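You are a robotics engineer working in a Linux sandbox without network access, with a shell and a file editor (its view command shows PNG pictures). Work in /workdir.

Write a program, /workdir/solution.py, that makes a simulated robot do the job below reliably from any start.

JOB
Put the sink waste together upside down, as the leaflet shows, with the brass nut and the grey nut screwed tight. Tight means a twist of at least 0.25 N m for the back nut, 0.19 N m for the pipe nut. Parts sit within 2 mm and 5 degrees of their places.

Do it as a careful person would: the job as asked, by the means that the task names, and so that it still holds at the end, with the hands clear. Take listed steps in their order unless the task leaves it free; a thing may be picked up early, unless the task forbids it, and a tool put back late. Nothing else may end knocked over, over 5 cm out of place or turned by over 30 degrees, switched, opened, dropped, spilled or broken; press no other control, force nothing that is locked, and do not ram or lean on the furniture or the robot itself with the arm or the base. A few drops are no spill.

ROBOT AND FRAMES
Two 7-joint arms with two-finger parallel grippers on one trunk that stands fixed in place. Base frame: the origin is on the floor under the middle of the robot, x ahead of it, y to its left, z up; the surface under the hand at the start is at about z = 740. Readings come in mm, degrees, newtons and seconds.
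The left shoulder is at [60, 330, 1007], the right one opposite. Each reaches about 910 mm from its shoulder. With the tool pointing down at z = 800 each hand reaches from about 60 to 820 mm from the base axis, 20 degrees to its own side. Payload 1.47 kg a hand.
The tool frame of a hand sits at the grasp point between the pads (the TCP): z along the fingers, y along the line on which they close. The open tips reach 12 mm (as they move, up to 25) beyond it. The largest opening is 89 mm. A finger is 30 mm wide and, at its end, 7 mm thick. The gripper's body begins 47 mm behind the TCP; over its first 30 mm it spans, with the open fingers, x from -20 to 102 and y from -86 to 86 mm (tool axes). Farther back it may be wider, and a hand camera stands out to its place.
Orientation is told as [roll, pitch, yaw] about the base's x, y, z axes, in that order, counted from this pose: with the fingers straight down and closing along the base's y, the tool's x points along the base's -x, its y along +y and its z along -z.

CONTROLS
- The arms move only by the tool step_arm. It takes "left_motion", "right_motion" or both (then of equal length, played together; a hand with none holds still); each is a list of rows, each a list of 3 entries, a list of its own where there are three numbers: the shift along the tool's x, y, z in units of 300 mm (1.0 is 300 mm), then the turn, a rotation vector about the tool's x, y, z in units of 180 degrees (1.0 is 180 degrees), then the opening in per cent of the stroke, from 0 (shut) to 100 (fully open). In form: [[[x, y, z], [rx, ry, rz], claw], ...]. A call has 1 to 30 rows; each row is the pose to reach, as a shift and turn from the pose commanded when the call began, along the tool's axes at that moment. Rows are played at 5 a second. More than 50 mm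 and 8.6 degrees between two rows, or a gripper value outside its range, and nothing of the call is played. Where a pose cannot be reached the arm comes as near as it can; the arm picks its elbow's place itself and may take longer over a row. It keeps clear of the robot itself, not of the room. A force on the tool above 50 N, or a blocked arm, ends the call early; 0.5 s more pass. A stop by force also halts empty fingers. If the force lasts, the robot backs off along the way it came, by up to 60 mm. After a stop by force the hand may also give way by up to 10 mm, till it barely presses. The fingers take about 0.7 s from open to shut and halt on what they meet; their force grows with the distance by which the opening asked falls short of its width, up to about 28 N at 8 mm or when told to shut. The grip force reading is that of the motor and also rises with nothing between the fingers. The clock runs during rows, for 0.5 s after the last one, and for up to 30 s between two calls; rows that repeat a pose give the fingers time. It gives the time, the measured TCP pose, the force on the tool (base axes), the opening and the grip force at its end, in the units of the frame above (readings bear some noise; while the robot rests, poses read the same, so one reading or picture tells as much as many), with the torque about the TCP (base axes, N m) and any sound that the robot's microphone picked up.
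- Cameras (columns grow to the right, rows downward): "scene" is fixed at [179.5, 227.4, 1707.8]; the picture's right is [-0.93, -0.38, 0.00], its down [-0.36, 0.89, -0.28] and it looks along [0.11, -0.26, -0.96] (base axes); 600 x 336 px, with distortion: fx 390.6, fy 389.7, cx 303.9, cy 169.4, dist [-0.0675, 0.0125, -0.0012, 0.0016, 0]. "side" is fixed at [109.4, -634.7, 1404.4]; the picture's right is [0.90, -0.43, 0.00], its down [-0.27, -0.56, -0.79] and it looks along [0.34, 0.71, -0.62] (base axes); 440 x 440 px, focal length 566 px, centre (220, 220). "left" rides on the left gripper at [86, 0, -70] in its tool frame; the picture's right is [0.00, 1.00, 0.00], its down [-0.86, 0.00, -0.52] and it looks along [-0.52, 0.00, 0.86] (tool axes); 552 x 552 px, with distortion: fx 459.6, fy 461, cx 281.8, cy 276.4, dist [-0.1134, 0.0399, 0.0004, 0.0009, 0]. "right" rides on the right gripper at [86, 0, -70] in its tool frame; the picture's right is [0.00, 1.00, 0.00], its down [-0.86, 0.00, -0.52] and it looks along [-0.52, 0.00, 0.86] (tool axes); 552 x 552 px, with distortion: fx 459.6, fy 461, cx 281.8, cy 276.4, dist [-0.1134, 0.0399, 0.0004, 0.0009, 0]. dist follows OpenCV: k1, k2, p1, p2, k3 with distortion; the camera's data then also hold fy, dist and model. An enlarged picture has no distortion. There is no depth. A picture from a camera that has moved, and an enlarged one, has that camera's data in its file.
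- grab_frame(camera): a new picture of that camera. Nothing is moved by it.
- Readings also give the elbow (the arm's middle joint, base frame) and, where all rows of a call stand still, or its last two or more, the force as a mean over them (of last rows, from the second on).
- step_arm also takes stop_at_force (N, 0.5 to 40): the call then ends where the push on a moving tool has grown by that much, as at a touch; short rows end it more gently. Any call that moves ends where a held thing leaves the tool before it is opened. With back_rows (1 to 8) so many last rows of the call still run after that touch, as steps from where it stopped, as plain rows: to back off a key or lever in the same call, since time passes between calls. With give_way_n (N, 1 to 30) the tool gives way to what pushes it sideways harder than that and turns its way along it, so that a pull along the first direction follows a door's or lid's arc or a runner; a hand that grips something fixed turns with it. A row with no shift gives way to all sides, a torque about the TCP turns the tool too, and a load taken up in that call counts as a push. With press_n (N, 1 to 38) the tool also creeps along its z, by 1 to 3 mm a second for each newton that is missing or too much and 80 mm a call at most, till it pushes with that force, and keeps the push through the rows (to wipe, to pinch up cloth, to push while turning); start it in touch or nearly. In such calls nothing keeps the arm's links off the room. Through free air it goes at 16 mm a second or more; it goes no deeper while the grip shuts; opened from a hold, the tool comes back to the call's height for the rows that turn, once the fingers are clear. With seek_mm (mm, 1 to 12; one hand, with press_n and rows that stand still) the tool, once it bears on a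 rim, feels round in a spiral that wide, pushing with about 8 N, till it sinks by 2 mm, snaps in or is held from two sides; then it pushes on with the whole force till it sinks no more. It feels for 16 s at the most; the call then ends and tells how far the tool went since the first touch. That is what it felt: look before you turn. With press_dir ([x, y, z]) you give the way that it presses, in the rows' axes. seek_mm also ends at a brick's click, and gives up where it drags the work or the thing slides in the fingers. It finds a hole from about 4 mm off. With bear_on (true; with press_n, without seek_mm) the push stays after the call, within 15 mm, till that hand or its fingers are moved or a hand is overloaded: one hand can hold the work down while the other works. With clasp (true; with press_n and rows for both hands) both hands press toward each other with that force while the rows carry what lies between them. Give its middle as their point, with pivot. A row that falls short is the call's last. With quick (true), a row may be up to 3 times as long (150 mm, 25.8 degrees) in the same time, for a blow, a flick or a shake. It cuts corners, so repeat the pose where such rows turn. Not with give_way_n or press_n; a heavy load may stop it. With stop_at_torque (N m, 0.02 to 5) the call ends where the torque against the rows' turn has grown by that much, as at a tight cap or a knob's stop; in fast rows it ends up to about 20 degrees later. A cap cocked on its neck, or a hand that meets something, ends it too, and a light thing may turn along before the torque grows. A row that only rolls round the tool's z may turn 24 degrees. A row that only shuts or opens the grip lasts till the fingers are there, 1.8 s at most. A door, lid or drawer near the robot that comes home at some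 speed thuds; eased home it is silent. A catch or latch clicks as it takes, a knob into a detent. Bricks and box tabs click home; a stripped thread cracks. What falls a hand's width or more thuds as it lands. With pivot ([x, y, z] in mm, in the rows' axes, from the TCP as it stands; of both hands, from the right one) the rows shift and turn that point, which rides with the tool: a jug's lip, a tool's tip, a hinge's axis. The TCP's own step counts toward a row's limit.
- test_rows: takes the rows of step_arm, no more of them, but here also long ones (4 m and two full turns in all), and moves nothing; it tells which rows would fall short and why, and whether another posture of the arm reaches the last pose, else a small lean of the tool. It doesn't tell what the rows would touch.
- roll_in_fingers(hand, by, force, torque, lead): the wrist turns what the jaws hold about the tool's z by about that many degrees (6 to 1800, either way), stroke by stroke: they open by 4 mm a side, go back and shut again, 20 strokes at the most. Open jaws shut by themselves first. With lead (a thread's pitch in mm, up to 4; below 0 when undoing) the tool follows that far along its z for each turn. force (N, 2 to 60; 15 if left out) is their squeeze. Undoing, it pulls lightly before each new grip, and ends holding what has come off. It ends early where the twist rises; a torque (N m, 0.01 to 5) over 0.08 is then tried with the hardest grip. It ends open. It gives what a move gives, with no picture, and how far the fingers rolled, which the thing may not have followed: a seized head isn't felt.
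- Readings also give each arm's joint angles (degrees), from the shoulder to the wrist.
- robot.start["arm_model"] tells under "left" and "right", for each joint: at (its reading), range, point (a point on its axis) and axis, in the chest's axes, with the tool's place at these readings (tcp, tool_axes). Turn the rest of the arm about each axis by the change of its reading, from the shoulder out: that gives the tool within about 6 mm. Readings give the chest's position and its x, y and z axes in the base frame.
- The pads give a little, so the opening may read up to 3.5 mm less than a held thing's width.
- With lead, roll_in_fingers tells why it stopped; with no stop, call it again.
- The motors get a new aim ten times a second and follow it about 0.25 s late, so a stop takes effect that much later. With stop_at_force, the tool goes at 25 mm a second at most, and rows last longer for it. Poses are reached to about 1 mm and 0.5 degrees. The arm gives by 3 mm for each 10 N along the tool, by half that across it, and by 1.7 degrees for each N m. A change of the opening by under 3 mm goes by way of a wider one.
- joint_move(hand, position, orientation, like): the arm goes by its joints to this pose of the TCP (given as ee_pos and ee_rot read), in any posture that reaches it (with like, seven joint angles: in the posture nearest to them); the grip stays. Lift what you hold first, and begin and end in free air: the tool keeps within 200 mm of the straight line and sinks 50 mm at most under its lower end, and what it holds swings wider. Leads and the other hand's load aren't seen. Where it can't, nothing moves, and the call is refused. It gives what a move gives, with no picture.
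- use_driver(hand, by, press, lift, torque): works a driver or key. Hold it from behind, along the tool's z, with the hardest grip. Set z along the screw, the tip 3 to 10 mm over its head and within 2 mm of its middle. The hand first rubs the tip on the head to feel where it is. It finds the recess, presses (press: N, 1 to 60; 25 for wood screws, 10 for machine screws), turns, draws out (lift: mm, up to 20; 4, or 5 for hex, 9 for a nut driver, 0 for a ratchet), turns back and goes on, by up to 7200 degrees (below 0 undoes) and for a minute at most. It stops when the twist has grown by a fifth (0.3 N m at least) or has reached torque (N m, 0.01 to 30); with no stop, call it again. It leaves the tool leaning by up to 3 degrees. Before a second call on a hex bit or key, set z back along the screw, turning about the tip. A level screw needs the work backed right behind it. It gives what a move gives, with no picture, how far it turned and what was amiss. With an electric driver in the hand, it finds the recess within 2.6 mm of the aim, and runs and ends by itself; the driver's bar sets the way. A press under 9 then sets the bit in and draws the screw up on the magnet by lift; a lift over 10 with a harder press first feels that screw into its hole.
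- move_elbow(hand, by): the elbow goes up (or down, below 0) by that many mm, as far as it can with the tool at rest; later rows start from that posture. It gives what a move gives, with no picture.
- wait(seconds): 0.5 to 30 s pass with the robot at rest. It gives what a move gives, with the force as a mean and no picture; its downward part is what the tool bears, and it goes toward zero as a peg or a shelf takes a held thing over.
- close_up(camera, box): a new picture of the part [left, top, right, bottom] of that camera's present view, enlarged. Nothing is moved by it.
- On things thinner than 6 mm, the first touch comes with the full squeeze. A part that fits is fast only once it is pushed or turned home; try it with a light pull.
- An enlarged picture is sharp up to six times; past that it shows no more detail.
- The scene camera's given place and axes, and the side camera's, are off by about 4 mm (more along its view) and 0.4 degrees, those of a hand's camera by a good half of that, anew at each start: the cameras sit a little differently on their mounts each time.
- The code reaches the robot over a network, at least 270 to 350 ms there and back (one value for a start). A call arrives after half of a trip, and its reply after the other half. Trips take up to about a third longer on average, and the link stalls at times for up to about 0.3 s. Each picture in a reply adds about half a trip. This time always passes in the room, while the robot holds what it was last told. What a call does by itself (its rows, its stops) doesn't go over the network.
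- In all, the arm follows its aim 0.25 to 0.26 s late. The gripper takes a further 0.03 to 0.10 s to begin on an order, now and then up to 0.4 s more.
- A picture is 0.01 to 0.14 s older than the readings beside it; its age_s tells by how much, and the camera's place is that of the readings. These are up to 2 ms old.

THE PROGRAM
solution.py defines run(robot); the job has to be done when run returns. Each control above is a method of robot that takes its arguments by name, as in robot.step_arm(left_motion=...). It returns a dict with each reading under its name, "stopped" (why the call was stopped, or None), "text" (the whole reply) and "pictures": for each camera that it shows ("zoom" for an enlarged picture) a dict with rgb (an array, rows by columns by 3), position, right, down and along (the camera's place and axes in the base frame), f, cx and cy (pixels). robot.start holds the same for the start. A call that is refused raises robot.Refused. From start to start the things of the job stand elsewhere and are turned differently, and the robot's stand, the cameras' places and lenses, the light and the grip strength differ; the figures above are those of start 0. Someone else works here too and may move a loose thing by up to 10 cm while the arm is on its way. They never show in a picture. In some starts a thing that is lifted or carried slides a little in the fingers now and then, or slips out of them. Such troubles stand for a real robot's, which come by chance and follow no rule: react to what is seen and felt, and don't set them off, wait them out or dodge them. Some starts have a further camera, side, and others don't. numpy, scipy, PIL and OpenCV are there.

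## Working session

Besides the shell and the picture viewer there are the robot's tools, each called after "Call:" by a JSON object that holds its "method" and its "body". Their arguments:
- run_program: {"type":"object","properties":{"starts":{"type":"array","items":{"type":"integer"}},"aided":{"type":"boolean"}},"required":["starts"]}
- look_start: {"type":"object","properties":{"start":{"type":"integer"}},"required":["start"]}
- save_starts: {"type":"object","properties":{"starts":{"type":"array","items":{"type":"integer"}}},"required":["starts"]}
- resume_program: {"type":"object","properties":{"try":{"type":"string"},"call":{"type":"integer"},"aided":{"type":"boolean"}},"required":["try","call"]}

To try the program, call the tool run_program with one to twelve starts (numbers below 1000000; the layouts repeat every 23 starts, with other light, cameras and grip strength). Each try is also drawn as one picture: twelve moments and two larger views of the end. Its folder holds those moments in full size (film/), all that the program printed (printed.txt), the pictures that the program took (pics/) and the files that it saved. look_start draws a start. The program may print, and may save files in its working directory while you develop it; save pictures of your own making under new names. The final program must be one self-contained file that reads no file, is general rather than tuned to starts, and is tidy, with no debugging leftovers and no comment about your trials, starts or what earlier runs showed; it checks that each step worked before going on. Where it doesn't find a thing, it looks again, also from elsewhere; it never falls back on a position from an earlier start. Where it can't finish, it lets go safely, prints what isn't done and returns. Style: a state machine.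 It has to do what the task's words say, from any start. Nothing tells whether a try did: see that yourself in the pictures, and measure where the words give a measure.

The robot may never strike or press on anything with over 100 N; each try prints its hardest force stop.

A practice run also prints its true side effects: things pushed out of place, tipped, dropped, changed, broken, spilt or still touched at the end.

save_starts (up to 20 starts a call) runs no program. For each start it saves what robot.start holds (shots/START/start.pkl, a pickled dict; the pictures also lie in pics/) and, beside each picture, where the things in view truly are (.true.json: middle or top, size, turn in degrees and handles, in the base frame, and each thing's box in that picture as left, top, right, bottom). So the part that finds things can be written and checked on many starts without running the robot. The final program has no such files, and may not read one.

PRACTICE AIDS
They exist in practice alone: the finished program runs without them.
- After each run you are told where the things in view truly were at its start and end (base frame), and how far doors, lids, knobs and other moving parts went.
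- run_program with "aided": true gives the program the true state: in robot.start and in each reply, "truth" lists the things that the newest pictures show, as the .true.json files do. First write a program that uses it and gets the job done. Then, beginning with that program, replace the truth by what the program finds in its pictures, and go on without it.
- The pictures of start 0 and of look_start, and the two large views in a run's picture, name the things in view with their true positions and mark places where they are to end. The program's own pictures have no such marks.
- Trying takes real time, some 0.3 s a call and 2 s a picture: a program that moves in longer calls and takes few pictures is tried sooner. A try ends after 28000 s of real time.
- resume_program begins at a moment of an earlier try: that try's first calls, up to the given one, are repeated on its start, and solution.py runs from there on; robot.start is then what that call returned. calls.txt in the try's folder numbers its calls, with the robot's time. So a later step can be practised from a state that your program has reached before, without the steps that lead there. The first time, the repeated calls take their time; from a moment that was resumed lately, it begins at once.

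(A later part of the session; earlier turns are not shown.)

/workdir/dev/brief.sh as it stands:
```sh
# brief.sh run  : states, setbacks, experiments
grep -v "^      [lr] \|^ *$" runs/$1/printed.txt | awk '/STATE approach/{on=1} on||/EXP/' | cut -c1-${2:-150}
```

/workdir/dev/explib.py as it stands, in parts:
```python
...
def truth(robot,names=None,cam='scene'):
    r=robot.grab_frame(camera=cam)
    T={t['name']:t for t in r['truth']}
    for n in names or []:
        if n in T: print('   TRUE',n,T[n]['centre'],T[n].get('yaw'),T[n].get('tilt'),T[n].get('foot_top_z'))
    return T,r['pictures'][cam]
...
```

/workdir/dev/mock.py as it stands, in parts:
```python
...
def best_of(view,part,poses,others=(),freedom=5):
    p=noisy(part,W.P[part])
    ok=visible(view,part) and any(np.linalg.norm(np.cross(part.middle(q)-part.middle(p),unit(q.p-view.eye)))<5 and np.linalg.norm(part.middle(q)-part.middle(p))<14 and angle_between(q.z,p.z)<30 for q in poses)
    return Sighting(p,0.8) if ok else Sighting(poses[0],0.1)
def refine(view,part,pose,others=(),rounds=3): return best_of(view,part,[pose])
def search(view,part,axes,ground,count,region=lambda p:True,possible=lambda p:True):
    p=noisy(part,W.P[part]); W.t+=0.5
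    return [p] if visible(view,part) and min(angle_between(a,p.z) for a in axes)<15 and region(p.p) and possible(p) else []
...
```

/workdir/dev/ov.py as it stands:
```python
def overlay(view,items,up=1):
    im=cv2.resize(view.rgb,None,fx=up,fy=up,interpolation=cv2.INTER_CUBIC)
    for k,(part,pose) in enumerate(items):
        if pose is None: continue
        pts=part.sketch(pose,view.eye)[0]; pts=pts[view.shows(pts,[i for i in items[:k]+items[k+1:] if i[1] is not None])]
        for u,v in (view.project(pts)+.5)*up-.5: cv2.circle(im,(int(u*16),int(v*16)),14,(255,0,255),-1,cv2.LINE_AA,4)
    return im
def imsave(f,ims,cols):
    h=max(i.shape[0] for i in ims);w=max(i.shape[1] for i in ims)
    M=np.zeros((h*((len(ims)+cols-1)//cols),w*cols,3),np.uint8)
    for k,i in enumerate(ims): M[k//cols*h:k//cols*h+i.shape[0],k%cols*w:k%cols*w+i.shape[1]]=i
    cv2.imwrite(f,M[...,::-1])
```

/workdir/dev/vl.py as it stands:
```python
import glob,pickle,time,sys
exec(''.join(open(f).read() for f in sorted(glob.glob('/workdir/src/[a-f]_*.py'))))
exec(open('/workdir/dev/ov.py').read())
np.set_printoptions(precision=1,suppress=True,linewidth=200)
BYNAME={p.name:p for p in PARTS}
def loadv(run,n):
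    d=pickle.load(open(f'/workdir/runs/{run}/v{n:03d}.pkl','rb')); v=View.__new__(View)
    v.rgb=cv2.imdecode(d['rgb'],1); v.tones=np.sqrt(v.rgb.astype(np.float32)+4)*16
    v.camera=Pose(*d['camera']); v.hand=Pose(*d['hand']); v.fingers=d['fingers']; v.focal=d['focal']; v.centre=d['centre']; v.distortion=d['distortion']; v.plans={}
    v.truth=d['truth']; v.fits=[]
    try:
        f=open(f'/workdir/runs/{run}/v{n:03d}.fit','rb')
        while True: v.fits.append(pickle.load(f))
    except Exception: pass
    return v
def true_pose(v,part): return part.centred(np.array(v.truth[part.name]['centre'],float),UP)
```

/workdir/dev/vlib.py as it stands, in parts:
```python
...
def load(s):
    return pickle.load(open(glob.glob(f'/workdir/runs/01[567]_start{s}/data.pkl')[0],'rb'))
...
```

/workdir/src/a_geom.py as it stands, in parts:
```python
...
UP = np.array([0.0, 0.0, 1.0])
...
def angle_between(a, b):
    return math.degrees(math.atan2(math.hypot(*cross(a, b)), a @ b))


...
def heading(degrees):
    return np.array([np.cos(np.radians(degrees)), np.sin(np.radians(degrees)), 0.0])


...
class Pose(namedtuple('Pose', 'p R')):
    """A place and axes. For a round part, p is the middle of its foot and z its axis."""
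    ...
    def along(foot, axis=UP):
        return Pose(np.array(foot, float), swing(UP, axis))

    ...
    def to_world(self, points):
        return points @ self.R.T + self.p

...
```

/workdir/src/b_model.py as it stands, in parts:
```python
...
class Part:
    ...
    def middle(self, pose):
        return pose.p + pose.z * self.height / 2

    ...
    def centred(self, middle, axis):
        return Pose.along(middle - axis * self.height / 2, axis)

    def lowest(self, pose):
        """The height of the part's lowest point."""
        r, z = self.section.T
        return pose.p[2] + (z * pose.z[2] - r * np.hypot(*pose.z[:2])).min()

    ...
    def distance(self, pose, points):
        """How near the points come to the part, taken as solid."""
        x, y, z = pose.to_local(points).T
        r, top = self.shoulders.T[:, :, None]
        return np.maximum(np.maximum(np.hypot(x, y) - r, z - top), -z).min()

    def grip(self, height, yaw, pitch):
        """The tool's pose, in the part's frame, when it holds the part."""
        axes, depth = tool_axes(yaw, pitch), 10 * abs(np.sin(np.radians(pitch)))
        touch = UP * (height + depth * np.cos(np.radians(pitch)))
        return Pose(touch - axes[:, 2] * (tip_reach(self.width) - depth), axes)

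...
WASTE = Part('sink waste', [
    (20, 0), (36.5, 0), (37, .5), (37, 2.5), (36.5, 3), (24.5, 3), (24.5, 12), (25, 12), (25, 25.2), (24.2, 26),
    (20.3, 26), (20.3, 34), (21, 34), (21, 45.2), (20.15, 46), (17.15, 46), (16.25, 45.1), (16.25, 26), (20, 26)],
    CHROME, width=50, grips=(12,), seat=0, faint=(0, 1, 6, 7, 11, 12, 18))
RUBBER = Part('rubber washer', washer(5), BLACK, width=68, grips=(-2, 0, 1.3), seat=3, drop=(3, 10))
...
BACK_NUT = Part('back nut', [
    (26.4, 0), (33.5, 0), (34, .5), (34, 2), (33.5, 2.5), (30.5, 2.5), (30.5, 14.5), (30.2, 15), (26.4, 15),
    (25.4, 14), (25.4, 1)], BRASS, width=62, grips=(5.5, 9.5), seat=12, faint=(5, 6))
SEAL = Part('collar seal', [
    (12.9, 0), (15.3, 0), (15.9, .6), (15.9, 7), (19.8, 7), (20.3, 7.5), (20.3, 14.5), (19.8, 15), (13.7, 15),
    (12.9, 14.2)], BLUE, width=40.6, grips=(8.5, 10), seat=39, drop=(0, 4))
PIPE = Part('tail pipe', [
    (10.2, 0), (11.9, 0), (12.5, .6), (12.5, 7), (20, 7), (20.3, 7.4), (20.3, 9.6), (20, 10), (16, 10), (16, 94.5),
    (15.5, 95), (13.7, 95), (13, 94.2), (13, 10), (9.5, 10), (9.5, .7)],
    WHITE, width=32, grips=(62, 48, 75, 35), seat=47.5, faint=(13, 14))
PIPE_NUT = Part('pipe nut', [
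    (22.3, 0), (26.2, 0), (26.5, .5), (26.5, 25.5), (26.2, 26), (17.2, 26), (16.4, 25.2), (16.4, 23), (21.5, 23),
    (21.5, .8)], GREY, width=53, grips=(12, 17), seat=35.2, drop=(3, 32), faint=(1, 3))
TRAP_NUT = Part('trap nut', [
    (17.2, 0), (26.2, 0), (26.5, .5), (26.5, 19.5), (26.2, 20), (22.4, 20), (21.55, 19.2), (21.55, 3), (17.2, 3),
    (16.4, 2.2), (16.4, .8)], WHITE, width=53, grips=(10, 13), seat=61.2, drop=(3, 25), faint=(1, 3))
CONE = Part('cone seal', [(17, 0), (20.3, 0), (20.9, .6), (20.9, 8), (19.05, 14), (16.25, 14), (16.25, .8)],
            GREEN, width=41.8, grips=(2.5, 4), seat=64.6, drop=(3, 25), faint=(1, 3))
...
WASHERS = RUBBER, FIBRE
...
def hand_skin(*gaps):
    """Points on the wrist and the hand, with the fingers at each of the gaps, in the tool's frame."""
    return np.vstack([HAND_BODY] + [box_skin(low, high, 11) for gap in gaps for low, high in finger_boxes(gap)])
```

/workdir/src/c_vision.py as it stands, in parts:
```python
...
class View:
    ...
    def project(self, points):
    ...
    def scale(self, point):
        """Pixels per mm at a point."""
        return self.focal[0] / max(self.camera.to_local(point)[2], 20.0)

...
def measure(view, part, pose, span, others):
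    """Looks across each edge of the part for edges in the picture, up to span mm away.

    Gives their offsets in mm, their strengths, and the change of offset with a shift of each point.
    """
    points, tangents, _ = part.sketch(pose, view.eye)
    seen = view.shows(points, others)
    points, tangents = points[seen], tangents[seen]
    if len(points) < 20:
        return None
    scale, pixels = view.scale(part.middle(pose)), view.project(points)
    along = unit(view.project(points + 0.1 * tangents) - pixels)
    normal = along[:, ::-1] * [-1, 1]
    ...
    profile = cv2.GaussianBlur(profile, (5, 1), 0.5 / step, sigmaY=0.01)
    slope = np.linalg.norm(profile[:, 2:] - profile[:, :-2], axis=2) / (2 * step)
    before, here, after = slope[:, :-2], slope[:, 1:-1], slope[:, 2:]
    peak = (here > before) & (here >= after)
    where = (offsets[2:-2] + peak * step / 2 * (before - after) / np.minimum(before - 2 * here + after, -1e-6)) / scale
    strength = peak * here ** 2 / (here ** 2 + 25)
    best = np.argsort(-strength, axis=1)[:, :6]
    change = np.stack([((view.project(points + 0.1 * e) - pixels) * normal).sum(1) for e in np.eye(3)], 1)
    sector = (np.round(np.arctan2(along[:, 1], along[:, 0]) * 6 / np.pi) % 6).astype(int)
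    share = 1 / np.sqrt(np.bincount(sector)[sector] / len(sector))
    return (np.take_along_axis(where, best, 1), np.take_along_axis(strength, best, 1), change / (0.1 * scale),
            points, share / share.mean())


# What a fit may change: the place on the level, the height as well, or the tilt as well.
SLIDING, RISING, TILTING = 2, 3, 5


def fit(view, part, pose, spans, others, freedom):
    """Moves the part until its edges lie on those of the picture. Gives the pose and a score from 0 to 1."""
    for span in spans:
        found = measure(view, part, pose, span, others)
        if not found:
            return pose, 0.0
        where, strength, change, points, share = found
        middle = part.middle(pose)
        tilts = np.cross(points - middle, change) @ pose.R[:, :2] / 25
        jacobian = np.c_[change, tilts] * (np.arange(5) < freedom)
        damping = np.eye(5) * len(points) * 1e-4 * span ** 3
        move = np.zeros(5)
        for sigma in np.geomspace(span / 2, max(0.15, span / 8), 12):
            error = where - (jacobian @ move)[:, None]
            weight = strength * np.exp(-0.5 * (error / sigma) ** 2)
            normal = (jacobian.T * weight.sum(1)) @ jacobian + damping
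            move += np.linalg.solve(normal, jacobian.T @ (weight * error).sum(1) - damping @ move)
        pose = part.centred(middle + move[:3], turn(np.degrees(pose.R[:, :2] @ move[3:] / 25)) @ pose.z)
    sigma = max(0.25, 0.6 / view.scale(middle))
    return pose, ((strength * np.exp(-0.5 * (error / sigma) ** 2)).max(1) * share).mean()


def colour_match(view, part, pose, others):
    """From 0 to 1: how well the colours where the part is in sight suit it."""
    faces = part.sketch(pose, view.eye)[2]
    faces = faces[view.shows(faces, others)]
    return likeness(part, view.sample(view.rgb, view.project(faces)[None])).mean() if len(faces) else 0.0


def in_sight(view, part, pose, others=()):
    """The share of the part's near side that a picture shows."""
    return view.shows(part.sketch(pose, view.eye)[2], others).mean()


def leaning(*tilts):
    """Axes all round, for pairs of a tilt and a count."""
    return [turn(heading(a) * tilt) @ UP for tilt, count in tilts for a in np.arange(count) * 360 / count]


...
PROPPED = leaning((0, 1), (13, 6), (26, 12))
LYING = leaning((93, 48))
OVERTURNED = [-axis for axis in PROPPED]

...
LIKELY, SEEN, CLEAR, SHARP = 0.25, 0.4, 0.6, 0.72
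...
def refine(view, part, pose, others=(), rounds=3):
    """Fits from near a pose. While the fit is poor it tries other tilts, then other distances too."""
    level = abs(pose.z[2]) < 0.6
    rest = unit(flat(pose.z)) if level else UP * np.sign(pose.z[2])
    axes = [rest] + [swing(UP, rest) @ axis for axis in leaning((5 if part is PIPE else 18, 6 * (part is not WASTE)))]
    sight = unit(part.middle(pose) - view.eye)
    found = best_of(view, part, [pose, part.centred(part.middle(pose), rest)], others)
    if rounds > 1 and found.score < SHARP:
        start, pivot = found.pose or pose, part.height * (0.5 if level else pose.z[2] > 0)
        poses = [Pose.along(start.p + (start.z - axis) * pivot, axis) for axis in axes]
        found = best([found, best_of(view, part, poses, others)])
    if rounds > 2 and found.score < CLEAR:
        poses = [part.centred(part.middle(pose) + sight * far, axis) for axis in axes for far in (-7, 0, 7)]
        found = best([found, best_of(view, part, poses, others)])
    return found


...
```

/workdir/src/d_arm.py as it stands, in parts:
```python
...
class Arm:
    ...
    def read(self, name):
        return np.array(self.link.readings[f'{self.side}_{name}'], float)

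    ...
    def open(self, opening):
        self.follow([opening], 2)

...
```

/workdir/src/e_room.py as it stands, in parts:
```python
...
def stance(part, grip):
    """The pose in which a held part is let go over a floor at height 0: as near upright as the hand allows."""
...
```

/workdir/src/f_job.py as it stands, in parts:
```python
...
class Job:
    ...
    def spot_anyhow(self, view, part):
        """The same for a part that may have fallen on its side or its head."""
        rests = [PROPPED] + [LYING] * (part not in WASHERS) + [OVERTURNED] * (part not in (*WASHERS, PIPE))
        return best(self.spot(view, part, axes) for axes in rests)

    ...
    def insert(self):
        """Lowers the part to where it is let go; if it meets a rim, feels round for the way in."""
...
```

View /workdir/view/a.png

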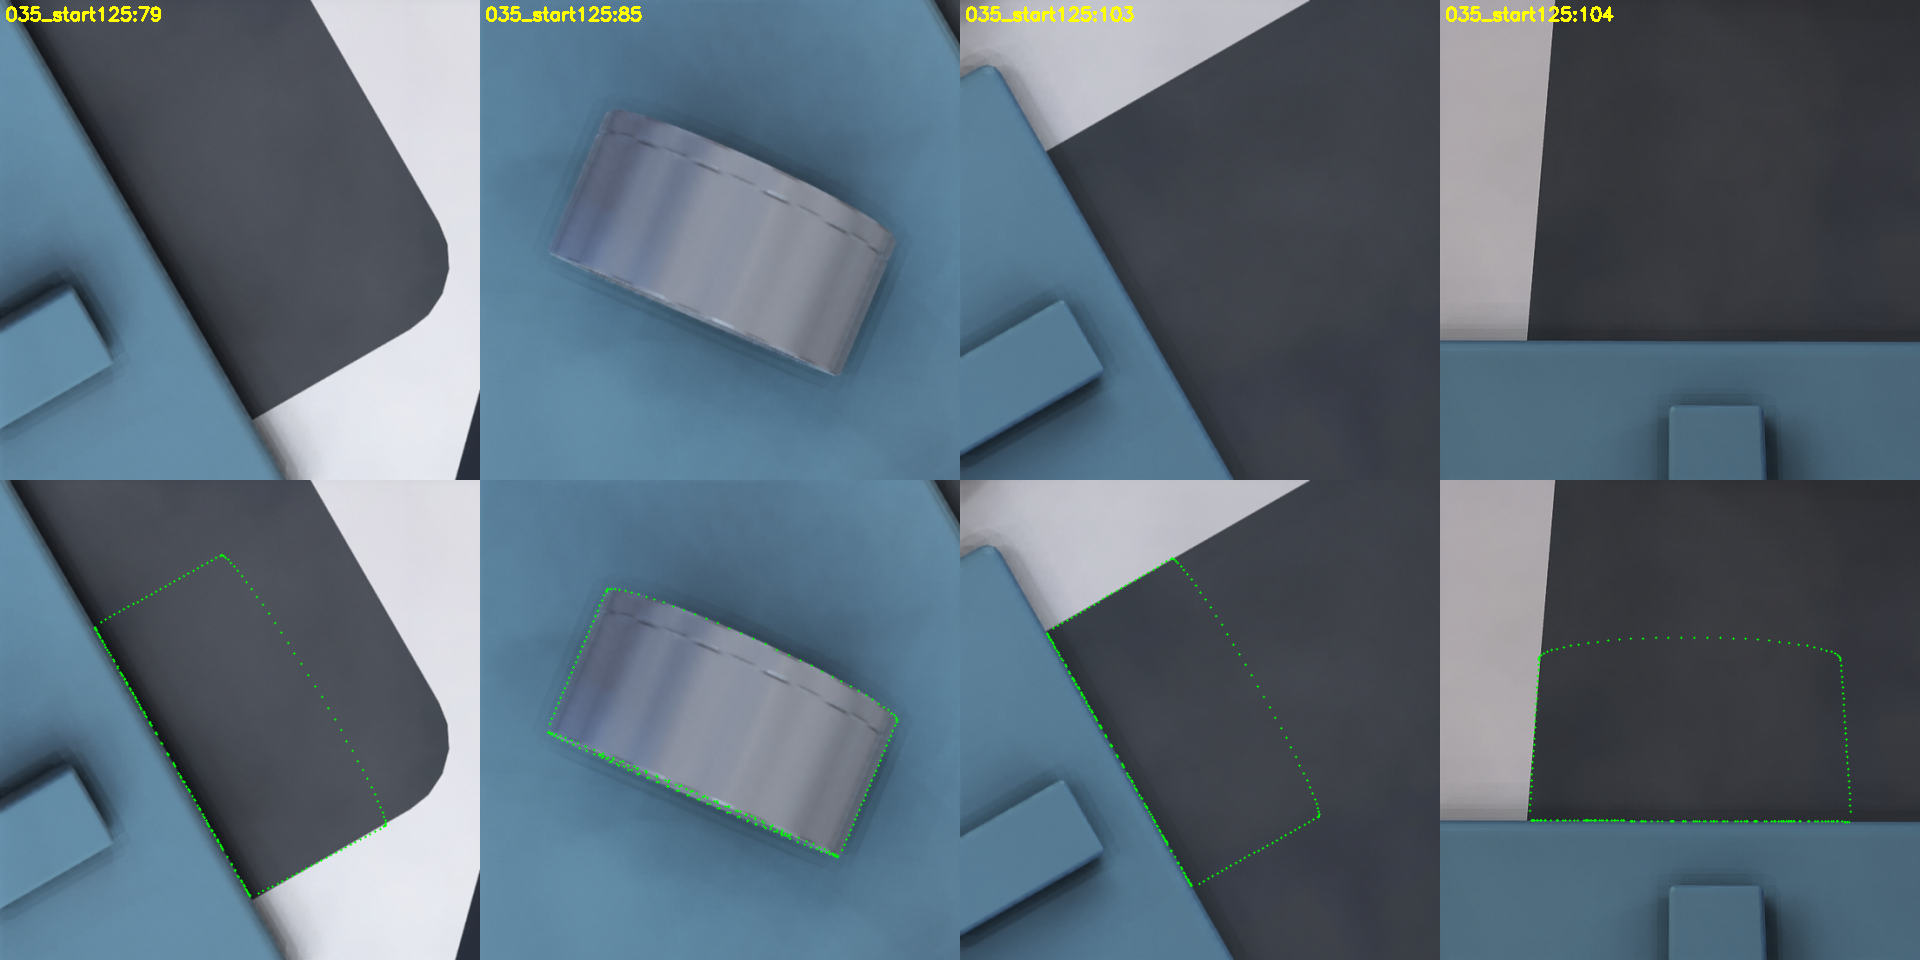

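```bash
cd /workdir && cp -r src src_v7 && cat > /tmp/m/half.py <<'EOF'
exec(open('/workdir/dev/vl.py').read())
import os
out=[]
for d in sorted(glob.glob('/workdir/runs/035_*'))[int(sys.argv[1])::2]:
    run=os.path.basename(d)
    for f in sorted(glob.glob(d+'/v*.fit')):
        v=loadv(run,int(f[-7:-4])); done=[]
        for name,pose,others,_ in v.fits:
            if pose is None or name not in v.truth: continue
            part=BYNAME[name]; pose=Pose(*pose); others=[(BYNAME[n],Pose(*q)) for n,q in others]
            m=part.middle(pose)
            if any(n==name and np.linalg.norm(m-k)<1.5 for n,k in done): continue
            done.append((name,m))
            found=measure(v,part,pose,1,others)
            if not found: continue
            where,strength,change,points,share=found
            sigma=max(0.25,0.6/v.scale(m))
            sup=(strength*np.exp(-0.5*(where/sigma)**2)).max(1)
            col=min(1,colour_match(v,part,pose,others)/0.5)
            old=(sup*share).mean()*col
            if old<0.25: continue
            px=v.project(points); px=(px-px.mean(0))/v.scale(m)
            _,inv,cnt=np.unique(np.round(px/2),axis=0,return_inverse=True,return_counts=True)
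            w=share/cnt[inv.ravel()]; dens=(sup*w).sum()/w.sum()*col
            def worst(w):
                c=(px*w[:,None]).sum(0)/w.sum()
                side=(px-c)@np.array([heading(a)[:2] for a in range(0,360,30)]).T>0
                return ((sup*w)@side/np.maximum(w@side,1e-9)).min()*col
            err=np.linalg.norm(m-v.truth[name]['centre']); terr=abs(angle_between(pose.z,UP)-v.truth[name].get('tilt',0))
            out.append((run,f[-7:-4],name,old,dens,worst(share),worst(w),err,terr,angle_between(pose.z,UP)))
pickle.dump(out,open(f'/tmp/m/half{sys.argv[1]}.pkl','wb'))
EOF
export OMP_NUM_THREADS=1; (python /tmp/m/half.py 0 & python /tmp/m/half.py 1; wait); cat > /tmp/m/half2.py <<'EOF'
import pickle,numpy as np
o=pickle.load(open('/tmp/m/half0.pkl','rb'))+pickle.load(open('/tmp/m/half1.pkl','rb'))
T=[r for r in o if r[7]<4 and r[8]<8 and r[3]>0.4]; F=[r for r in o if r[7]>12 and r[3]>0.4]
print(len(T),len(F))
for nm,S in (('true',T),('false',F)):
    a=np.array([r[3:7] for r in S])
    for lab,x in (('old',a[:,0]),('dens',a[:,1]),('dens/old',a[:,1]/a[:,0]),('worst/old',a[:,2]/a[:,0]),('worstd/dens',a[:,3]/a[:,1])):
        print(nm,lab,np.round(np.percentile(x,[0,1,5,25,50,75,95,100]),2))
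for r in sorted(T,key=lambda r:r[5]/r[3])[:14]: print(r[:3],np.round(r[3:],2))
print()
for r in sorted(F,key=lambda r:-r[3])[:45]: print(r[:3],np.round(r[3:],2))
EOF
python /tmp/m/half2.py
```

```text
686 62
true old [0.42 0.51 0.6  0.71 0.76 0.8  0.85 0.93]
true dens [0.38 0.52 0.59 0.7  0.75 0.79 0.86 0.94]
true dens/old [0.89 0.93 0.96 0.98 1.   1.01 1.03 1.12]
true worst/old [0.22 0.74 0.84 0.92 0.95 0.96 0.98 0.99]
true worstd/dens [0.2  0.74 0.85 0.92 0.95 0.97 0.98 0.99]
false old [0.4  0.4  0.41 0.45 0.52 0.6  0.7  0.81]
false dens [0.25 0.26 0.31 0.41 0.48 0.58 0.7  0.83]
false dens/old [0.55 0.59 0.74 0.87 0.96 1.   1.06 1.11]
false worst/old [0.01 0.02 0.11 0.33 0.72 0.8  0.9  0.97]
false worstd/dens [0.02 0.02 0.02 0.33 0.71 0.81 0.88 0.99]
('035_start125', '074', 'back nut') [0.44 0.4  0.1  0.08 2.73 0.   0.  ]
('035_start125', '074', 'back nut') [0.42 0.38 0.1  0.09 0.82 0.   0.  ]
('035_start130', '111', 'back nut') [0.71 0.68 0.48 0.42 1.28 0.   0.  ]
('035_start126', '065', 'sink waste') [0.45 0.43 0.32 0.3  0.39 0.   0.  ]
('035_start126', '051', 'sink waste') [0.49 0.48 0.35 0.34 0.61 0.   0.  ]
('035_start125', '085', 'pipe nut') [ 0.63  0.69  0.46  0.6   3.3   0.23 89.77]
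('035_start126', '125', 'sink waste') [0.64 0.6  0.47 0.42 0.63 0.   0.  ]
('035_start123', '087', 'sink waste') [0.56 0.54 0.42 0.42 0.59 0.   0.  ]
('035_start126', '096', 'sink waste') [0.43 0.44 0.33 0.32 0.67 0.   0.  ]
('035_start130', '087', 'back nut') [0.63 0.64 0.48 0.48 2.24 0.   0.  ]
('035_start125', '075', 'collar seal') [0.51 0.47 0.39 0.39 1.13 0.   0.  ]
('035_start137', '065', 'collar seal') [0.58 0.55 0.45 0.45 2.58 0.   0.  ]
('035_start120', '084', 'sink waste') [0.62 0.62 0.48 0.48 0.35 0.   0.  ]
('035_start123', '074', 'sink waste') [0.58 0.55 0.45 0.45 0.67 0.   0.  ]

('035_start123', '108', 'rubber washer') [ 0.81  0.83  0.19  0.43 38.91 45.81 11.19]
('035_start137', '076', 'pipe nut') [  0.74   0.75   0.72   0.75 115.88 179.92 179.92]
('035_start120', '131', 'rubber washer') [ 0.73  0.74  0.51  0.52 38.06 45.51  9.49]
('035_start123', '092', 'rubber washer') [ 0.71  0.7   0.67  0.64 41.88 52.33  4.67]
('035_start121', '049', 'rubber washer') [ 0.66  0.66  0.49  0.5  39.02 37.95 19.05]
('035_start121', '271', 'rubber washer') [ 0.66  0.65  0.56  0.54 39.12 33.23 23.77]
('035_start126', '119', 'back nut') [ 0.64  0.62  0.47  0.4  41.72 42.28 15.72]
('035_start123', '056', 'rubber washer') [ 0.64  0.61  0.57  0.54 40.37 41.66 15.34]
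('035_start121', '150', 'rubber washer') [ 0.63  0.62  0.45  0.49 38.39 33.98 23.02]
('035_start125', '103', 'pipe nut') [6.2000e-01 4.9000e-01 1.4000e-01 2.0000e-02 3.1882e+02 7.0800e+00
 9.7080e+01]
('035_start120', '100', 'rubber washer') [ 0.62  0.63  0.51  0.51 42.71 36.24 18.76]
('035_start123', '082', 'rubber washer') [ 0.61  0.54  0.46  0.38 41.53 32.9  24.1 ]
('035_start121', '232', 'rubber washer') [ 0.61  0.58  0.45  0.46 38.9  35.87 21.13]
('035_start125', '105', 'pipe nut') [6.0000e-01 4.5000e-01 1.3000e-01 1.0000e-02 3.1742e+02 5.2300e+00
 9.5230e+01]
('035_start120', '147', 'rubber washer') [ 0.6   0.53  0.11  0.11 41.04 35.45 19.55]
('035_start121', '144', 'rubber washer') [ 0.6   0.66  0.42  0.47 48.95 34.69 22.31]
('035_start121', '131', 'rubber washer') [ 0.6   0.58  0.4   0.41 37.77 35.34 21.66]
('035_start121', '283', 'rubber washer') [ 0.6   0.62  0.52  0.55 37.79 35.34 21.66]
('035_start125', '104', 'pipe nut') [6.0000e-01 4.5000e-01 1.8000e-01 1.0000e-02 3.1680e+02 1.1160e+01
 1.0116e+02]
('035_start126', '111', 'back nut') [ 0.59  0.66  0.45  0.51 37.8  38.41 19.59]
('035_start123', '049', 'rubber washer') [ 0.59  0.63  0.24  0.36 35.44 33.38 23.62]
('035_start125', '109', 'pipe nut') [5.9000e-01 4.3000e-01 1.7000e-01 1.0000e-02 3.1799e+02 1.1250e+01
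 1.0125e+02]
('035_start121', '134', 'rubber washer') [ 0.57  0.6   0.45  0.5  37.58 35.96 21.04]
('035_start127', '030', 'tail pipe') [  0.56   0.51   0.45   0.41 254.81  26.92  26.92]
('035_start121', '244', 'rubber washer') [ 0.55  0.53  0.4   0.39 39.75 33.01 23.99]
('035_start125', '079', 'pipe nut') [5.500e-01 4.600e-01 1.200e-01 7.000e-02 9.645e+01 5.120e+00 9.512e+01]
('035_start125', '094', 'pipe nut') [5.3000e-01 4.2000e-01 1.5000e-01 6.0000e-02 1.1407e+02 7.8700e+00
 9.7870e+01]
('035_start120', '030', 'tail pipe') [  0.53   0.46   0.51   0.45 339.68  22.88  22.88]
('035_start120', '139', 'rubber washer') [ 0.53  0.5   0.47  0.42 40.26 36.24 18.76]
('035_start120', '144', 'rubber washer') [ 0.53  0.51  0.39  0.36 40.68 29.   26.  ]
('035_start120', '049', 'rubber washer') [ 0.53  0.51  0.42  0.38 42.4  31.22 23.78]
('035_start125', '083', 'pipe nut') [5.2000e-01 5.0000e-01 2.0000e-02 6.0000e-02 1.0198e+02 5.5900e+00
 9.5590e+01]
('035_start121', '043', 'rubber washer') [ 0.52  0.54  0.4   0.42 41.62 34.33 22.67]
('035_start121', '279', 'rubber washer') [ 0.51  0.51  0.38  0.38 45.91 38.29 18.71]
('035_start126', '086', 'back nut') [  0.51   0.5    0.45   0.41  35.93 112.38 170.38]
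('035_start126', '089', 'back nut') [ 0.51  0.48  0.36  0.34 35.85 51.62  6.38]
('035_start137', '074', 'pipe nut') [5.0000e-01 3.1000e-01 1.0000e-02 1.0000e-02 1.1342e+02 1.0205e+02
 1.0205e+02]
('035_start125', '099', 'pipe nut') [5.0000e-01 4.1000e-01 1.1000e-01 1.0000e-02 2.7651e+02 7.4900e+00
 9.7490e+01]
('035_start126', '091', 'back nut') [5.000e-01 4.800e-01 1.400e-01 1.500e-01 4.507e+01 1.101e+02 1.681e+02]
('035_start127', '058', 'back nut') [  0.49   0.4    0.4    0.34  13.66 179.13   0.87]
('035_start120', '113', 'rubber washer') [ 0.49  0.49  0.41  0.41 40.21 30.67 24.33]
('035_start126', '105', 'back nut') [ 0.48  0.48  0.38  0.36 34.76 43.03 14.97]
('035_start125', '111', 'pipe nut') [4.8000e-01 3.8000e-01 2.2000e-01 8.0000e-02 3.3335e+02 7.7000e+00
 9.7700e+01]
('035_start126', '060', 'back nut') [ 0.48  0.49  0.37  0.39 41.83 43.75 14.25]
('035_start120', '090', 'rubber washer') [ 0.46  0.47  0.4   0.38 40.59 28.63 26.37]
```

```bash
cd /workdir && grep -v "^ *$" runs/035_start125/printed.txt | grep -A22 "EXP FLIP" | cut -c1-200; for s in 121 127 137; do echo == $s; sh dev/brief.sh 035_start$s | grep -A12 "EXP FLIP" | cut -c1-150; done; cat > /tmp/m/st.py <<'EOF'
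exec(open('/workdir/dev/vl.py').read())
for part in (BACK_NUT,SEAL,PIPE_NUT,TRAP_NUT,CONE):
    for h in (part.height-16,part.height-19):
        for p in (-115,-125,-135):
            g=part.grip(h,0,p); s=stance(part,g); t=s@g
            print(part.name,h,p,'tilt %.0f'%angle_between(s.z,UP),'slant %.0f'%angle_between(t.z,-UP),'drop %.1f'%part.lowest(s), 'tip over floor %.1f'%(part.height-g.to_world(hand_skin(*part.gaps))[:,2].max()))
EOF
python /tmp/m/st.py
```

```text
EXP FLIP pipe nut
      l joint0 t635.4 [512.1, -222.4, 966.6] [0.0, 65.1, 67.9] F [-0.1, 0.1, -0.6] T [-0.01, -0.04, -0.03] g 88.6 0.1 q [33, 41, 2, 77, 71, 66, -111]   
      l step_5 t637.6 [511.6, -222.5, 916.9] [-0.1, 65.1, 67.9] F [0.1, 0.8, -0.2] T [0.01, 0.02, 0.05] g 68.3 0.1 q [32, 45, 3, 78, 72, 64, -116]   
      l step_5 t642.5 [512.1, -222.2, 822.8] [-0.1, 65.1, 67.8] F [0.4, -0.3, 0.6] T [0.04, -0.01, -0.02] g 68.3 0.1 q [31, 55, 5, 75, 74, 61, -124]   _force=10.00
STATE grasp pipe nut t642.5 cpu126
      l step_4 t644.2 [511.7, -221.9, 807.9] [-0.1, 65.1, 68.3] F [0.3, 0.8, 0.2] T [0.02, -0.01, 0.02] g 68.3 0.0 q [33, 56, 4, 75, 76, 61, -126]   
      l step_9 t646.9 [514.1, -222.5, 775.0] [0.4, 64.8, 68.5] F [0.1, -0.5, 1.0] T [-0.01, 0.02, -0.01] g 68.3 0.0 q [32, 61, 4, 72, 76, 61, -127]   _force=6.00
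      l step_3 t648.7 [514.1, -222.4, 775.1] [0.4, 64.8, 68.5] F [0.1, 0.01, 0.25] T [-0.01, 0.02, 0.0] g 53.2 27.2 q [32, 61, 4, 72, 76, 61, -127]   
STATE set_down pipe nut t648.7 cpu126
      l step_30 t656.5 [358.6, 88.4, 815.2] [-0.2, -47.0, 38.3] F [-0.3, -0.4, -0.2] T [-0.02, 0.01, -0.06] g 52.8 27.2 q [81, 9, -21, 141, -56, 54, -36]   
      l step_2 t658.0 [358.8, 87.9, 803.7] [-0.2, -47.0, 38.3] F [0.4, 1.2, -0.5] T [0.0, -0.03, 0.02] g 52.8 26.7 q [81, 11, -20, 141, -56, 53, -35]   _force=10.00
      l step_3 t659.5 [357.5, 88.1, 793.1] [-0.5, -47.4, 39.0] F [0.4, 0.2, 0.7] T [-0.01, -0.01, -0.02] g 52.8 26.5 q [85, 14, -24, 141, -56, 51, -34]   
      l step_6 t661.6 [357.5, 87.9, 782.1] [0.2, -47.3, 38.1] F [0.1, -0.3, 0.2] T [-0.02, 0.0, -0.01] g 52.8 26.7 q [84, 16, -24, 140, -56, 50, -33]   _force=5.00
      l step_3 t663.2 [357.5, 87.8, 782.1] [0.2, -47.3, 38.1] F [0.03, 0.07, 0.07] T [0.0, 0.02, -0.02] g 68.7 0.0 q [84, 16, -24, 140, -56, 50, -33]   
STATE find_part pipe nut t663.2 cpu127
      l step_9 t666.1 [357.0, 86.8, 977.1] [0.2, -47.3, 38.1] F [0.01, 0.22, 0.47] T [0.0, -0.01, -0.02] g 68.7 0.1 q [84, -12, -18, 135, -50, 78, -54]   
      l joint0 t668.8 [378.9, 124.2, 969.0] [-0.1, 30.8, 59.9] F [0.1, 0.4, -0.5] T [0.0, 0.01, 0.0] g 69.1 0.0 q [16, -12, 0, 133, 31, 71, -117]   
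      l step_4 t670.7 [379.0, 124.1, 965.8] [0.0, 30.8, 59.9] F [-0.3, 0.1, -0.8] T [-0.02, 0.0, -0.03] g 88.9 0.1 q [16, -12, 0, 133, 31, 70, -117]   
    SEE v78 pipe nut 0.27 [317.3   9.4 752.4] tilt 18.9 err [-67.7 -91.6 -22.6] tilt 90
    SEE v79 pipe nut 0.55 [319.3 171.4 769.3] tilt 95.1 err [-65.7  70.4  -5.7] tilt 90
    SEE v80 pipe nut 0.42 [321.3 -27.3 781.7] tilt 95.0 err [ -63.7 -128.3    6.7] tilt 90
    SEE v81 pipe nut 0.38 [320.4  65.4 775. ] tilt 93.9 err [-64.6 -35.6   0. ] tilt 90
      l step_4 t686.8 [381.9, 193.3, 973.8] [0.1, 31.1, 60.1] F [-0.2, 0.1, 0.2] T [0.0, -0.01, 0.02] g 88.9 0.0 q [11, -14, -6, 133, 27, 76, -124]   
== 121
== 127
EXP FLIP back nut
STATE grasp back nut t318.3 cpu91
STATE set_down back nut t324.7 cpu91
STATE find_part back nut t337.6 cpu92
    SEE v58 back nut 0.49 [453.   83.5 768.6] tilt 0.9 err [-0.  -0.5 13.6] tilt 180
    SEE v59 back nut 0.62 [452.8  83.5 757. ] tilt 178.6 err [-0.2 -0.5  2. ] tilt 180
STATE approach back nut t344.5 cpu99
    SEE v60 back nut 0.68 [452.6  84.1 755.8] tilt 178.4 err [-0.4  0.1  0.8] tilt 180
STATE grasp back nut t363.5 cpu104
STATE align back nut t370.5 cpu104
STATE set_down back nut t370.5 cpu104
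STATE find_part back nut t383.5 cpu105
    SEE v62 back nut 0.67 [457.7  76.5 758.4] tilt 1.0 err [-0.3 -0.5  3.4] tilt 0
== 137
EXP FLIP collar seal
STATE grasp collar seal t448.9 cpu86
STATE set_down collar seal t455.5 cpu86
STATE find_part collar seal t468.8 cpu87
    SEE v52 collar seal 0.68 [449.7 -89.7 748.5] tilt 7.7 err [ 0.7 -0.7 -6.5] tilt 180
    SEE v53 collar seal 0.74 [449.  -89.3 756.5] tilt 180.0 err [ 0.  -0.3  1.5] tilt 180
STATE approach collar seal t475.9 cpu91
    SEE v54 collar seal 0.69 [449.8 -89.6 754.9] tilt 178.9 err [ 0.8 -0.6 -0.1] tilt 180
STATE approach collar seal t497.3 cpu95
    SEE v55 collar seal 0.74 [449.6 -89.8 754.8] tilt 179.0 err [ 0.6 -0.8 -0.2] tilt 180
STATE approach collar seal t515.3 cpu98
    SEE v56 collar seal 0.70 [449.8 -89.9 754.9] tilt 179.0 err [ 0.8 -0.9 -0.1] tilt 180
STATE approach collar seal t532.8 cpu102
back nut -1.0 -115 tilt 64 slant 51 drop 6.8 tip over floor 2.0
back nut -1.0 -125 tilt 76 slant 49 drop 0.0 tip over floor 3.3
back nut -1.0 -135 tilt 84 slant 51 drop 0.6 tip over floor 5.0
back nut -4.0 -115 tilt 68 slant 47 drop 0.0 tip over floor 5.0
back nut -4.0 -125 tilt 76 slant 49 drop 0.0 tip over floor 6.3
back nut -4.0 -135 tilt 84 slant 51 drop 0.9 tip over floor 8.0
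collar seal -1.0 -115 tilt 72 slant 43 drop 3.2 tip over floor 2.0
collar seal -1.0 -125 tilt 80 slant 45 drop 0.6 tip over floor 3.3
collar seal -1.0 -135 tilt 88 slant 47 drop 2.3 tip over floor 5.0
collar seal -4.0 -115 tilt 72 slant 43 drop 4.1 tip over floor 5.0
collar seal -4.0 -125 tilt 80 slant 45 drop 1.1 tip over floor 6.3
collar seal -4.0 -135 tilt 88 slant 47 drop 2.4 tip over floor 8.0
pipe nut 10.0 -115 tilt 68 slant 47 drop 0.0 tip over floor 2.0
pipe nut 10.0 -125 tilt 76 slant 49 drop 1.8 tip over floor 3.3
pipe nut 10.0 -135 tilt 84 slant 51 drop 5.8 tip over floor 5.0
pipe nut 7.0 -115 tilt 68 slant 47 drop 0.0 tip over floor 5.0
pipe nut 7.0 -125 tilt 76 slant 49 drop 2.6 tip over floor 6.3
pipe nut 7.0 -135 tilt 84 slant 51 drop 6.1 tip over floor 8.0
trap nut 4.0 -115 tilt 68 slant 47 drop 0.2 tip over floor 2.0
trap nut 4.0 -125 tilt 76 slant 49 drop 3.3 tip over floor 3.3
trap nut 4.0 -135 tilt 84 slant 51 drop 6.4 tip over floor 5.0
trap nut 1.0 -115 tilt 68 slant 47 drop 1.4 tip over floor 5.0
trap nut 1.0 -125 tilt 76 slant 49 drop 4.0 tip over floor 6.3
trap nut 1.0 -135 tilt 84 slant 51 drop 6.7 tip over floor 8.0
cone seal -2.0 -115 tilt 68 slant 47 drop 6.6 tip over floor 2.0
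cone seal -2.0 -125 tilt 80 slant 45 drop 0.0 tip over floor 3.3
cone seal -2.0 -135 tilt 88 slant 47 drop 1.6 tip over floor 5.0
cone seal -5.0 -115 tilt 72 slant 43 drop 1.7 tip over floor 5.0
cone seal -5.0 -125 tilt 80 slant 45 drop 0.0 tip over floor 6.3
cone seal -5.0 -135 tilt 88 slant 47 drop 1.7 tip over floor 8.0
```

```bash
cd /workdir && cat > /tmp/m/e1.py <<'EOF'
import sys; sys.path.insert(0,'dev'); from ed import *
# --- score with support all round
sub(C,'''    Gives their offsets in mm, their strengths, and the change of offset with a shift of each point.
''','''    Gives their offsets in mm, their strengths, the change of offset with a shift of each point,
    the points, and their places and directions in the picture.
''')
sub(C,'''    sector = (np.round(np.arctan2(along[:, 1], along[:, 0]) * 6 / np.pi) % 6).astype(int)
    share = 1 / np.sqrt(np.bincount(sector)[sector] / len(sector))
    return (np.take_along_axis(where, best, 1), np.take_along_axis(strength, best, 1), change / (0.1 * scale),
            points, share / share.mean())
''','''    return (np.take_along_axis(where, best, 1), np.take_along_axis(strength, best, 1), change / (0.1 * scale),
            points, pixels / scale, along)


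def all_round(support, places, along):
    """The mean support that edges have in a picture; less if one half of them lacks it.

    Edges that fall on the same place or run the same way count for less.
    """
    sector = (np.round(np.arctan2(along[:, 1], along[:, 0]) * 6 / np.pi) % 6).astype(int)
    _, cell, crowd = np.unique(np.round(places / 2) @ [1, 1000], return_inverse=True, return_counts=True)
    weight = 1 / np.sqrt(np.bincount(sector)[sector]) / crowd[cell]
    halves = (places - np.average(places, 0, weight)) @ heading(np.arange(0, 360, 30))[:, :2].T > 0
    return min(np.average(support, 0, weight), 2 * (support * weight @ halves / (weight @ halves + 1e-9)).min())
''')
sub(C,"where, strength, change, points, share = found","where, strength, change, points, places, along = found")
sub(C,"return pose, ((strength * np.exp(-0.5 * (error / sigma) ** 2)).max(1) * share).mean()","return pose, all_round((strength * np.exp(-0.5 * (error / sigma) ** 2)).max(1), places, along)")
sub(A,"    return np.array([np.cos(np.radians(degrees)), np.sin(np.radians(degrees)), 0.0])","    return np.array([np.cos(np.radians(degrees)), np.sin(np.radians(degrees)), 0 * degrees]).T")
sub(C,'''LYING = leaning((93, 48))
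''','''STEEP = leaning((56, 24), (42, 18), (70, 24))
LYING = leaning((93, 48))
''')
sub(C,'''    found = best_of(view, part, [pose, part.centred(part.middle(pose), rest)], others)
''','''    ends = [rest, -rest] if level else [rest]
    found = best_of(view, part, [pose] + [part.centred(part.middle(pose), end) for end in ends], others)
''')
sub(F,"rests = [PROPPED] + [LYING] * (part not in WASHERS) + [OVERTURNED] * (part not in (*WASHERS, PIPE))",
      "rests = [PROPPED, STEEP] + [LYING] * (part not in WASHERS) + [OVERTURNED] * (part not in (*WASHERS, PIPE))")
sub(F,'"""The same for a part that may have fallen on its side or its head."""','"""The same for a part that may have fallen against something, on its side or on its head."""')
EOF
python /tmp/m/e1.py; grep -n "heading(" src/*.py | cut -c1-190
cat > /tmp/m/hook.py <<'EOF'
exec(open('/workdir/dev/vl.py').read())
import os
cases=[('035_start120',RUBBER,44,52),('035_start121',RUBBER,42,52),('035_start123',RUBBER,41,52),('035_start126',BACK_NUT,53,64)]
for run,part,a,b in cases:
    for n in range(a,b):
        v=loadv(run,n)
        if v.focal[0]>500 or part.name not in v.truth or 'sink waste' not in v.truth: continue
        others=[(WASTE,true_pose(v,WASTE))]; t=np.array(v.truth[part.name]['centre'])
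        for nm,axes in (('prop',PROPPED),('steep',STEEP)):
            t0=time.process_time()
            for pose in search(v,part,axes,748,3):
                s=refine(v,part,pose,others,rounds=1)
                if s.score>LIKELY: print(run,n,nm,'%.2f'%s.score,part.middle(s.pose)-t,'tilt %.0f'%angle_between(s.pose.z,UP),v.truth[part.name].get('tilt'),'sight %.2f %.2f'%(in_sight(v,part,s.pose),in_sight(v,part,s.pose,others)),'low %.0f'%part.lowest(s.pose),'in %.1f'%WASTE.distance(others[0][1],part.points(s.pose)),'%.1fs'%(time.process_time()-t0))
EOF
python /tmp/m/hook.py
```

```text
src/a_geom.py:49:def heading(degrees):
src/b_model.py:199:    [heading(a) * (40 if z < 160 else 52) - UP * z for a in range(0, 360, 30) for z in range(100, 301, 25)]])
src/c_vision.py:139:    halves = (places - np.average(places, 0, weight)) @ heading(np.arange(0, 360, 30))[:, :2].T > 0
src/c_vision.py:183:    return [turn(heading(a) * tilt) @ UP for tilt, count in tilts for a in np.arange(count) * 360 / count]
src/e_room.py:217:        rim = room.mouth + np.array([heading(a) * 17 for a in range(0, 360, 15)])
src/e_room.py:274:            rim = spot + np.array([heading(a) * (part.radius + 22) for a in range(0, 360, 15)] + [UP * 0]) + UP
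src/f_job.py:169:        for aside, freedom in product([0] + [heading(angle) * 7 for angle in range(0, 360, 60)], (RISING, SLIDING)):
035_start120 44 prop 0.54 [ -7.8 -17.  -28. ] tilt 26 55 sight 0.93 0.37 low 735 in -2.5 1.3s
035_start120 46 prop 0.40 [  7.8 -11.7 -25.7] tilt 26 55 sight 1.00 0.35 low 737 in -6.9 1.0s
035_start120 46 prop 0.40 [ -4.3 -17.3 -33.1] tilt 12 55 sight 1.00 0.37 low 737 in -6.1 1.1s
035_start120 46 steep 0.71 [ 0.   0.5 -1.9] tilt 55 55 sight 1.00 1.00 low 749 in -0.4 4.9s
035_start120 46 steep 0.27 [164.3  90.3  -4.1] tilt 86 55 sight 1.00 1.00 low 742 in 138.5 5.1s
035_start120 46 steep 0.28 [165.3  66.2  -5.4] tilt 95 55 sight 1.00 1.00 low 741 in 129.8 5.2s
035_start120 48 prop 0.36 [  2.7  -7.1 -29.6] tilt 33 55 sight 1.00 0.35 low 730 in -11.1 1.2s
035_start120 48 prop 0.40 [ 11.8 -17.8 -31.7] tilt 37 55 sight 1.00 0.23 low 726 in -11.0 1.3s
035_start120 48 steep 0.63 [-167.5   14.7   -6.3] tilt 71 55 sight 1.00 1.00 low 741 in 124.2 4.4s
035_start120 48 steep 0.68 [-167.1  -81.4   -5.3] tilt 71 55 sight 1.00 1.00 low 742 in 129.6 4.6s
035_start120 48 steep 0.60 [-166.6   49.6   -3.7] tilt 71 55 sight 1.00 1.00 low 744 in 130.2 4.8s
035_start121 42 prop 0.32 [ -5.5 -21.9 -23.1] tilt 17 57 sight 1.00 0.66 low 742 in -2.0 1.1s
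035_start121 42 steep 0.50 [-1.5 -3.2 -0.9] tilt 59 57 sight 1.00 0.89 low 746 in -8.6 4.5s
035_start121 44 prop 0.39 [  8.8 -20.2 -25.4] tilt 2 57 sight 1.00 0.58 low 748 in -6.7 1.1s
035_start121 44 steep 0.64 [-184.   138.    -4.5] tilt 71 57 sight 1.00 1.00 low 740 in 184.0 3.9s
035_start121 44 steep 0.65 [-1.4 -0.1 -0.5] tilt 57 57 sight 1.00 1.00 low 747 in 0.1 4.1s
035_start121 44 steep 0.56 [-184.1  103.8   -4.9] tilt 71 57 sight 1.00 1.00 low 739 in 165.2 4.3s
035_start121 46 prop 0.40 [-10.5 -13.4 -26.2] tilt 24 57 sight 0.78 0.49 low 735 in -6.4 1.2s
035_start121 46 steep 0.61 [-1.6  0.3  0.4] tilt 57 57 sight 0.76 0.76 low 748 in 1.1 4.2s
035_start121 46 steep 0.27 [154.5 105.3  -2.1] tilt 77 57 sight 1.00 1.00 low 741 in 147.8 4.4s
035_start121 46 steep 0.25 [159.7  75.5  -1.4] tilt 75 57 sight 1.00 1.00 low 742 in 137.9 4.5s
035_start121 47 prop 0.32 [ -7.2 -15.7 -25.9] tilt 4 57 sight 1.00 0.56 low 746 in -7.2 1.3s
035_start121 47 steep 0.67 [-1.9  0.3 -1.2] tilt 57 57 sight 1.00 1.00 low 746 in -0.7 4.1s
035_start121 47 steep 0.32 [156.1  82.1  -1.7] tilt 70 57 sight 1.00 1.00 low 743 in 136.3 4.3s
035_start121 48 prop 0.35 [  1.2 -19.6 -26.3] tilt 32 57 sight 1.00 0.30 low 731 in -9.0 1.2s
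035_start121 48 steep 0.58 [-183.5   -6.7   -2.9] tilt 70 57 sight 1.00 1.00 low 741 in 132.2 3.6s
035_start121 48 steep 0.69 [-1.   0.4 -0.9] tilt 57 57 sight 1.00 1.00 low 747 in -0.2 3.8s
035_start121 48 steep 0.51 [-184.2   37.4   -5.7] tilt 70 57 sight 1.00 1.00 low 739 in 139.9 4.0s
035_start121 51 steep 0.73 [-183.  -213.6   -0.6] tilt 71 57 sight 1.00 1.00 low 744 in 198.2 3.2s
035_start121 51 steep 0.49 [-183.1 -181.5   -1.1] tilt 72 57 sight 1.00 1.00 low 743 in 178.5 3.3s
035_start123 41 prop 0.56 [  9.7 -20.8 -27.2] tilt 10 57 sight 1.00 0.30 low 745 in -6.6 1.1s
035_start123 41 prop 0.26 [-119.9   55.3  -28.7] tilt 15 57 sight 1.00 1.00 low 740 in 68.9 1.3s
035_start123 41 steep 0.41 [-168.6  104.5   -5.2] tilt 73 57 sight 1.00 1.00 low 742 in 149.2 3.7s
035_start123 41 steep 0.58 [-0.4 -0.9 -0.6] tilt 57 57 sight 1.00 1.00 low 750 in -0.5 3.9s
035_start123 41 steep 0.31 [-168.6  118.2   -5.2] tilt 73 57 sight 1.00 1.00 low 742 in 156.3 4.1s
035_start123 42 prop 0.41 [  2.6 -14.3 -28.1] tilt 5 57 sight 0.75 0.58 low 746 in -2.5 1.2s
035_start123 43 prop 0.43 [ -4.7  -9.8 -33.9] tilt 27 57 sight 1.00 0.15 low 728 in -8.0 1.1s
035_start123 43 steep 0.63 [-0.7 -0.5 -1.5] tilt 56 57 sight 1.00 1.00 low 749 in -1.3 4.7s
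035_start123 45 prop 0.40 [  1.1  -9.5 -33. ] tilt 38 57 sight 1.00 0.19 low 724 in -10.9 1.1s
035_start123 45 steep 0.27 [-168.2  -22.1   -5. ] tilt 72 57 sight 1.00 1.00 low 742 in 119.2 4.3s
035_start123 45 steep 0.65 [ 0.  -0.6 -1.6] tilt 56 57 sight 1.00 1.00 low 749 in -1.4 4.6s
035_start123 48 prop 0.46 [ -2.6 -16.6 -30.1] tilt 9 57 sight 0.90 0.26 low 742 in -2.2 1.4s
035_start123 48 steep 0.35 [-168.  -135.2   -5.9] tilt 73 57 sight 1.00 1.00 low 741 in 148.2 3.9s
035_start123 50 prop 0.26 [ 102.1 -123.1  -30.4] tilt 24 57 sight 1.00 1.00 low 734 in 77.9 1.0s
035_start123 50 steep 0.37 [ -75.8 -203.4   -5.6] tilt 64 57 sight 1.00 1.00 low 743 in 133.1 4.0s
035_start123 50 steep 0.26 [ 153.4 -235.1   -3.9] tilt 81 57 sight 1.00 1.00 low 742 in 211.0 4.2s
035_start123 51 steep 0.65 [ 0.1 -0.5 -1.2] tilt 56 57 sight 1.00 1.00 low 749 in -1.1 4.5s
035_start126 53 prop 0.36 [ -1.5 -20.  -24.7] tilt 15 58 sight 1.00 0.59 low 739 in -8.3 1.1s
035_start126 53 prop 0.33 [  1.   -3.6 -25.9] tilt 28 58 sight 1.00 0.92 low 732 in -19.9 1.3s
035_start126 53 steep 0.70 [-1.2 -0.   1.6] tilt 58 58 sight 1.00 1.00 low 749 in 0.4 2.9s
035_start126 53 steep 0.31 [ -0.5 -11.8  -0.5] tilt 40 58 sight 1.00 0.85 low 752 in -15.6 3.2s
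035_start126 54 prop 0.46 [  6.9 -18.1 -26.5] tilt 10 58 sight 0.78 0.51 low 740 in -10.4 0.9s
035_start126 54 steep 0.52 [-1.4 -1.7 -1. ] tilt 50 58 sight 0.71 0.71 low 748 in -2.8 3.0s
035_start126 55 prop 0.43 [ -7.9 -17.  -23.2] tilt 26 58 sight 1.00 0.74 low 735 in -12.5 1.0s
035_start126 55 prop 0.29 [ -0.3  -9.9 -26.8] tilt 26 58 sight 1.00 0.62 low 732 in -3.9 1.3s
035_start126 55 steep 0.70 [-0.7  0.9  1.8] tilt 58 58 sight 1.00 1.00 low 749 in 1.3 4.0s
035_start126 55 steep 0.28 [ 0.7 -9.6 -0.3] tilt 2 58 sight 1.00 0.93 low 771 in -13.0 4.1s
035_start126 57 prop 0.31 [ -5.5  -4.8 -24.6] tilt 29 58 sight 1.00 0.78 low 733 in -19.9 1.0s
035_start126 57 steep 0.47 [-2.2 -3.7 -4.3] tilt 71 58 sight 1.00 0.84 low 741 in -8.2 3.1s
035_start126 59 prop 0.38 [  0.7 -19.8 -26.9] tilt 18 58 sight 1.00 0.47 low 735 in -8.5 0.9s
035_start126 59 prop 0.34 [  7.5  -1.2 -27.1] tilt 28 58 sight 1.00 0.83 low 731 in -20.0 1.0s
035_start126 59 steep 0.69 [-1.1  0.5  1.2] tilt 58 58 sight 1.00 1.00 low 749 in 0.9 2.9s
035_start126 62 steep 0.63 [-0.7  1.2 -0.6] tilt 58 58 sight 0.96 0.96 low 747 in 0.1 3.7s
035_start126 63 prop 0.62 [ 246.8 -172.2  -25.7] tilt 3 58 sight 1.00 1.00 low 745 in 216.3 1.2s
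035_start126 63 prop 0.41 [ 251.2 -163.7  -22.6] tilt 28 58 sight 1.00 1.00 low 735 in 216.1 1.3s
035_start126 63 steep 0.64 [ 227.2 -175.2    1.6] tilt 59 58 sight 1.00 1.00 low 749 in 207.3 3.5s
035_start126 63 steep 0.65 [-1.3  3.5 -2.7] tilt 58 58 sight 0.82 0.82 low 745 in -0.5 3.7s
```

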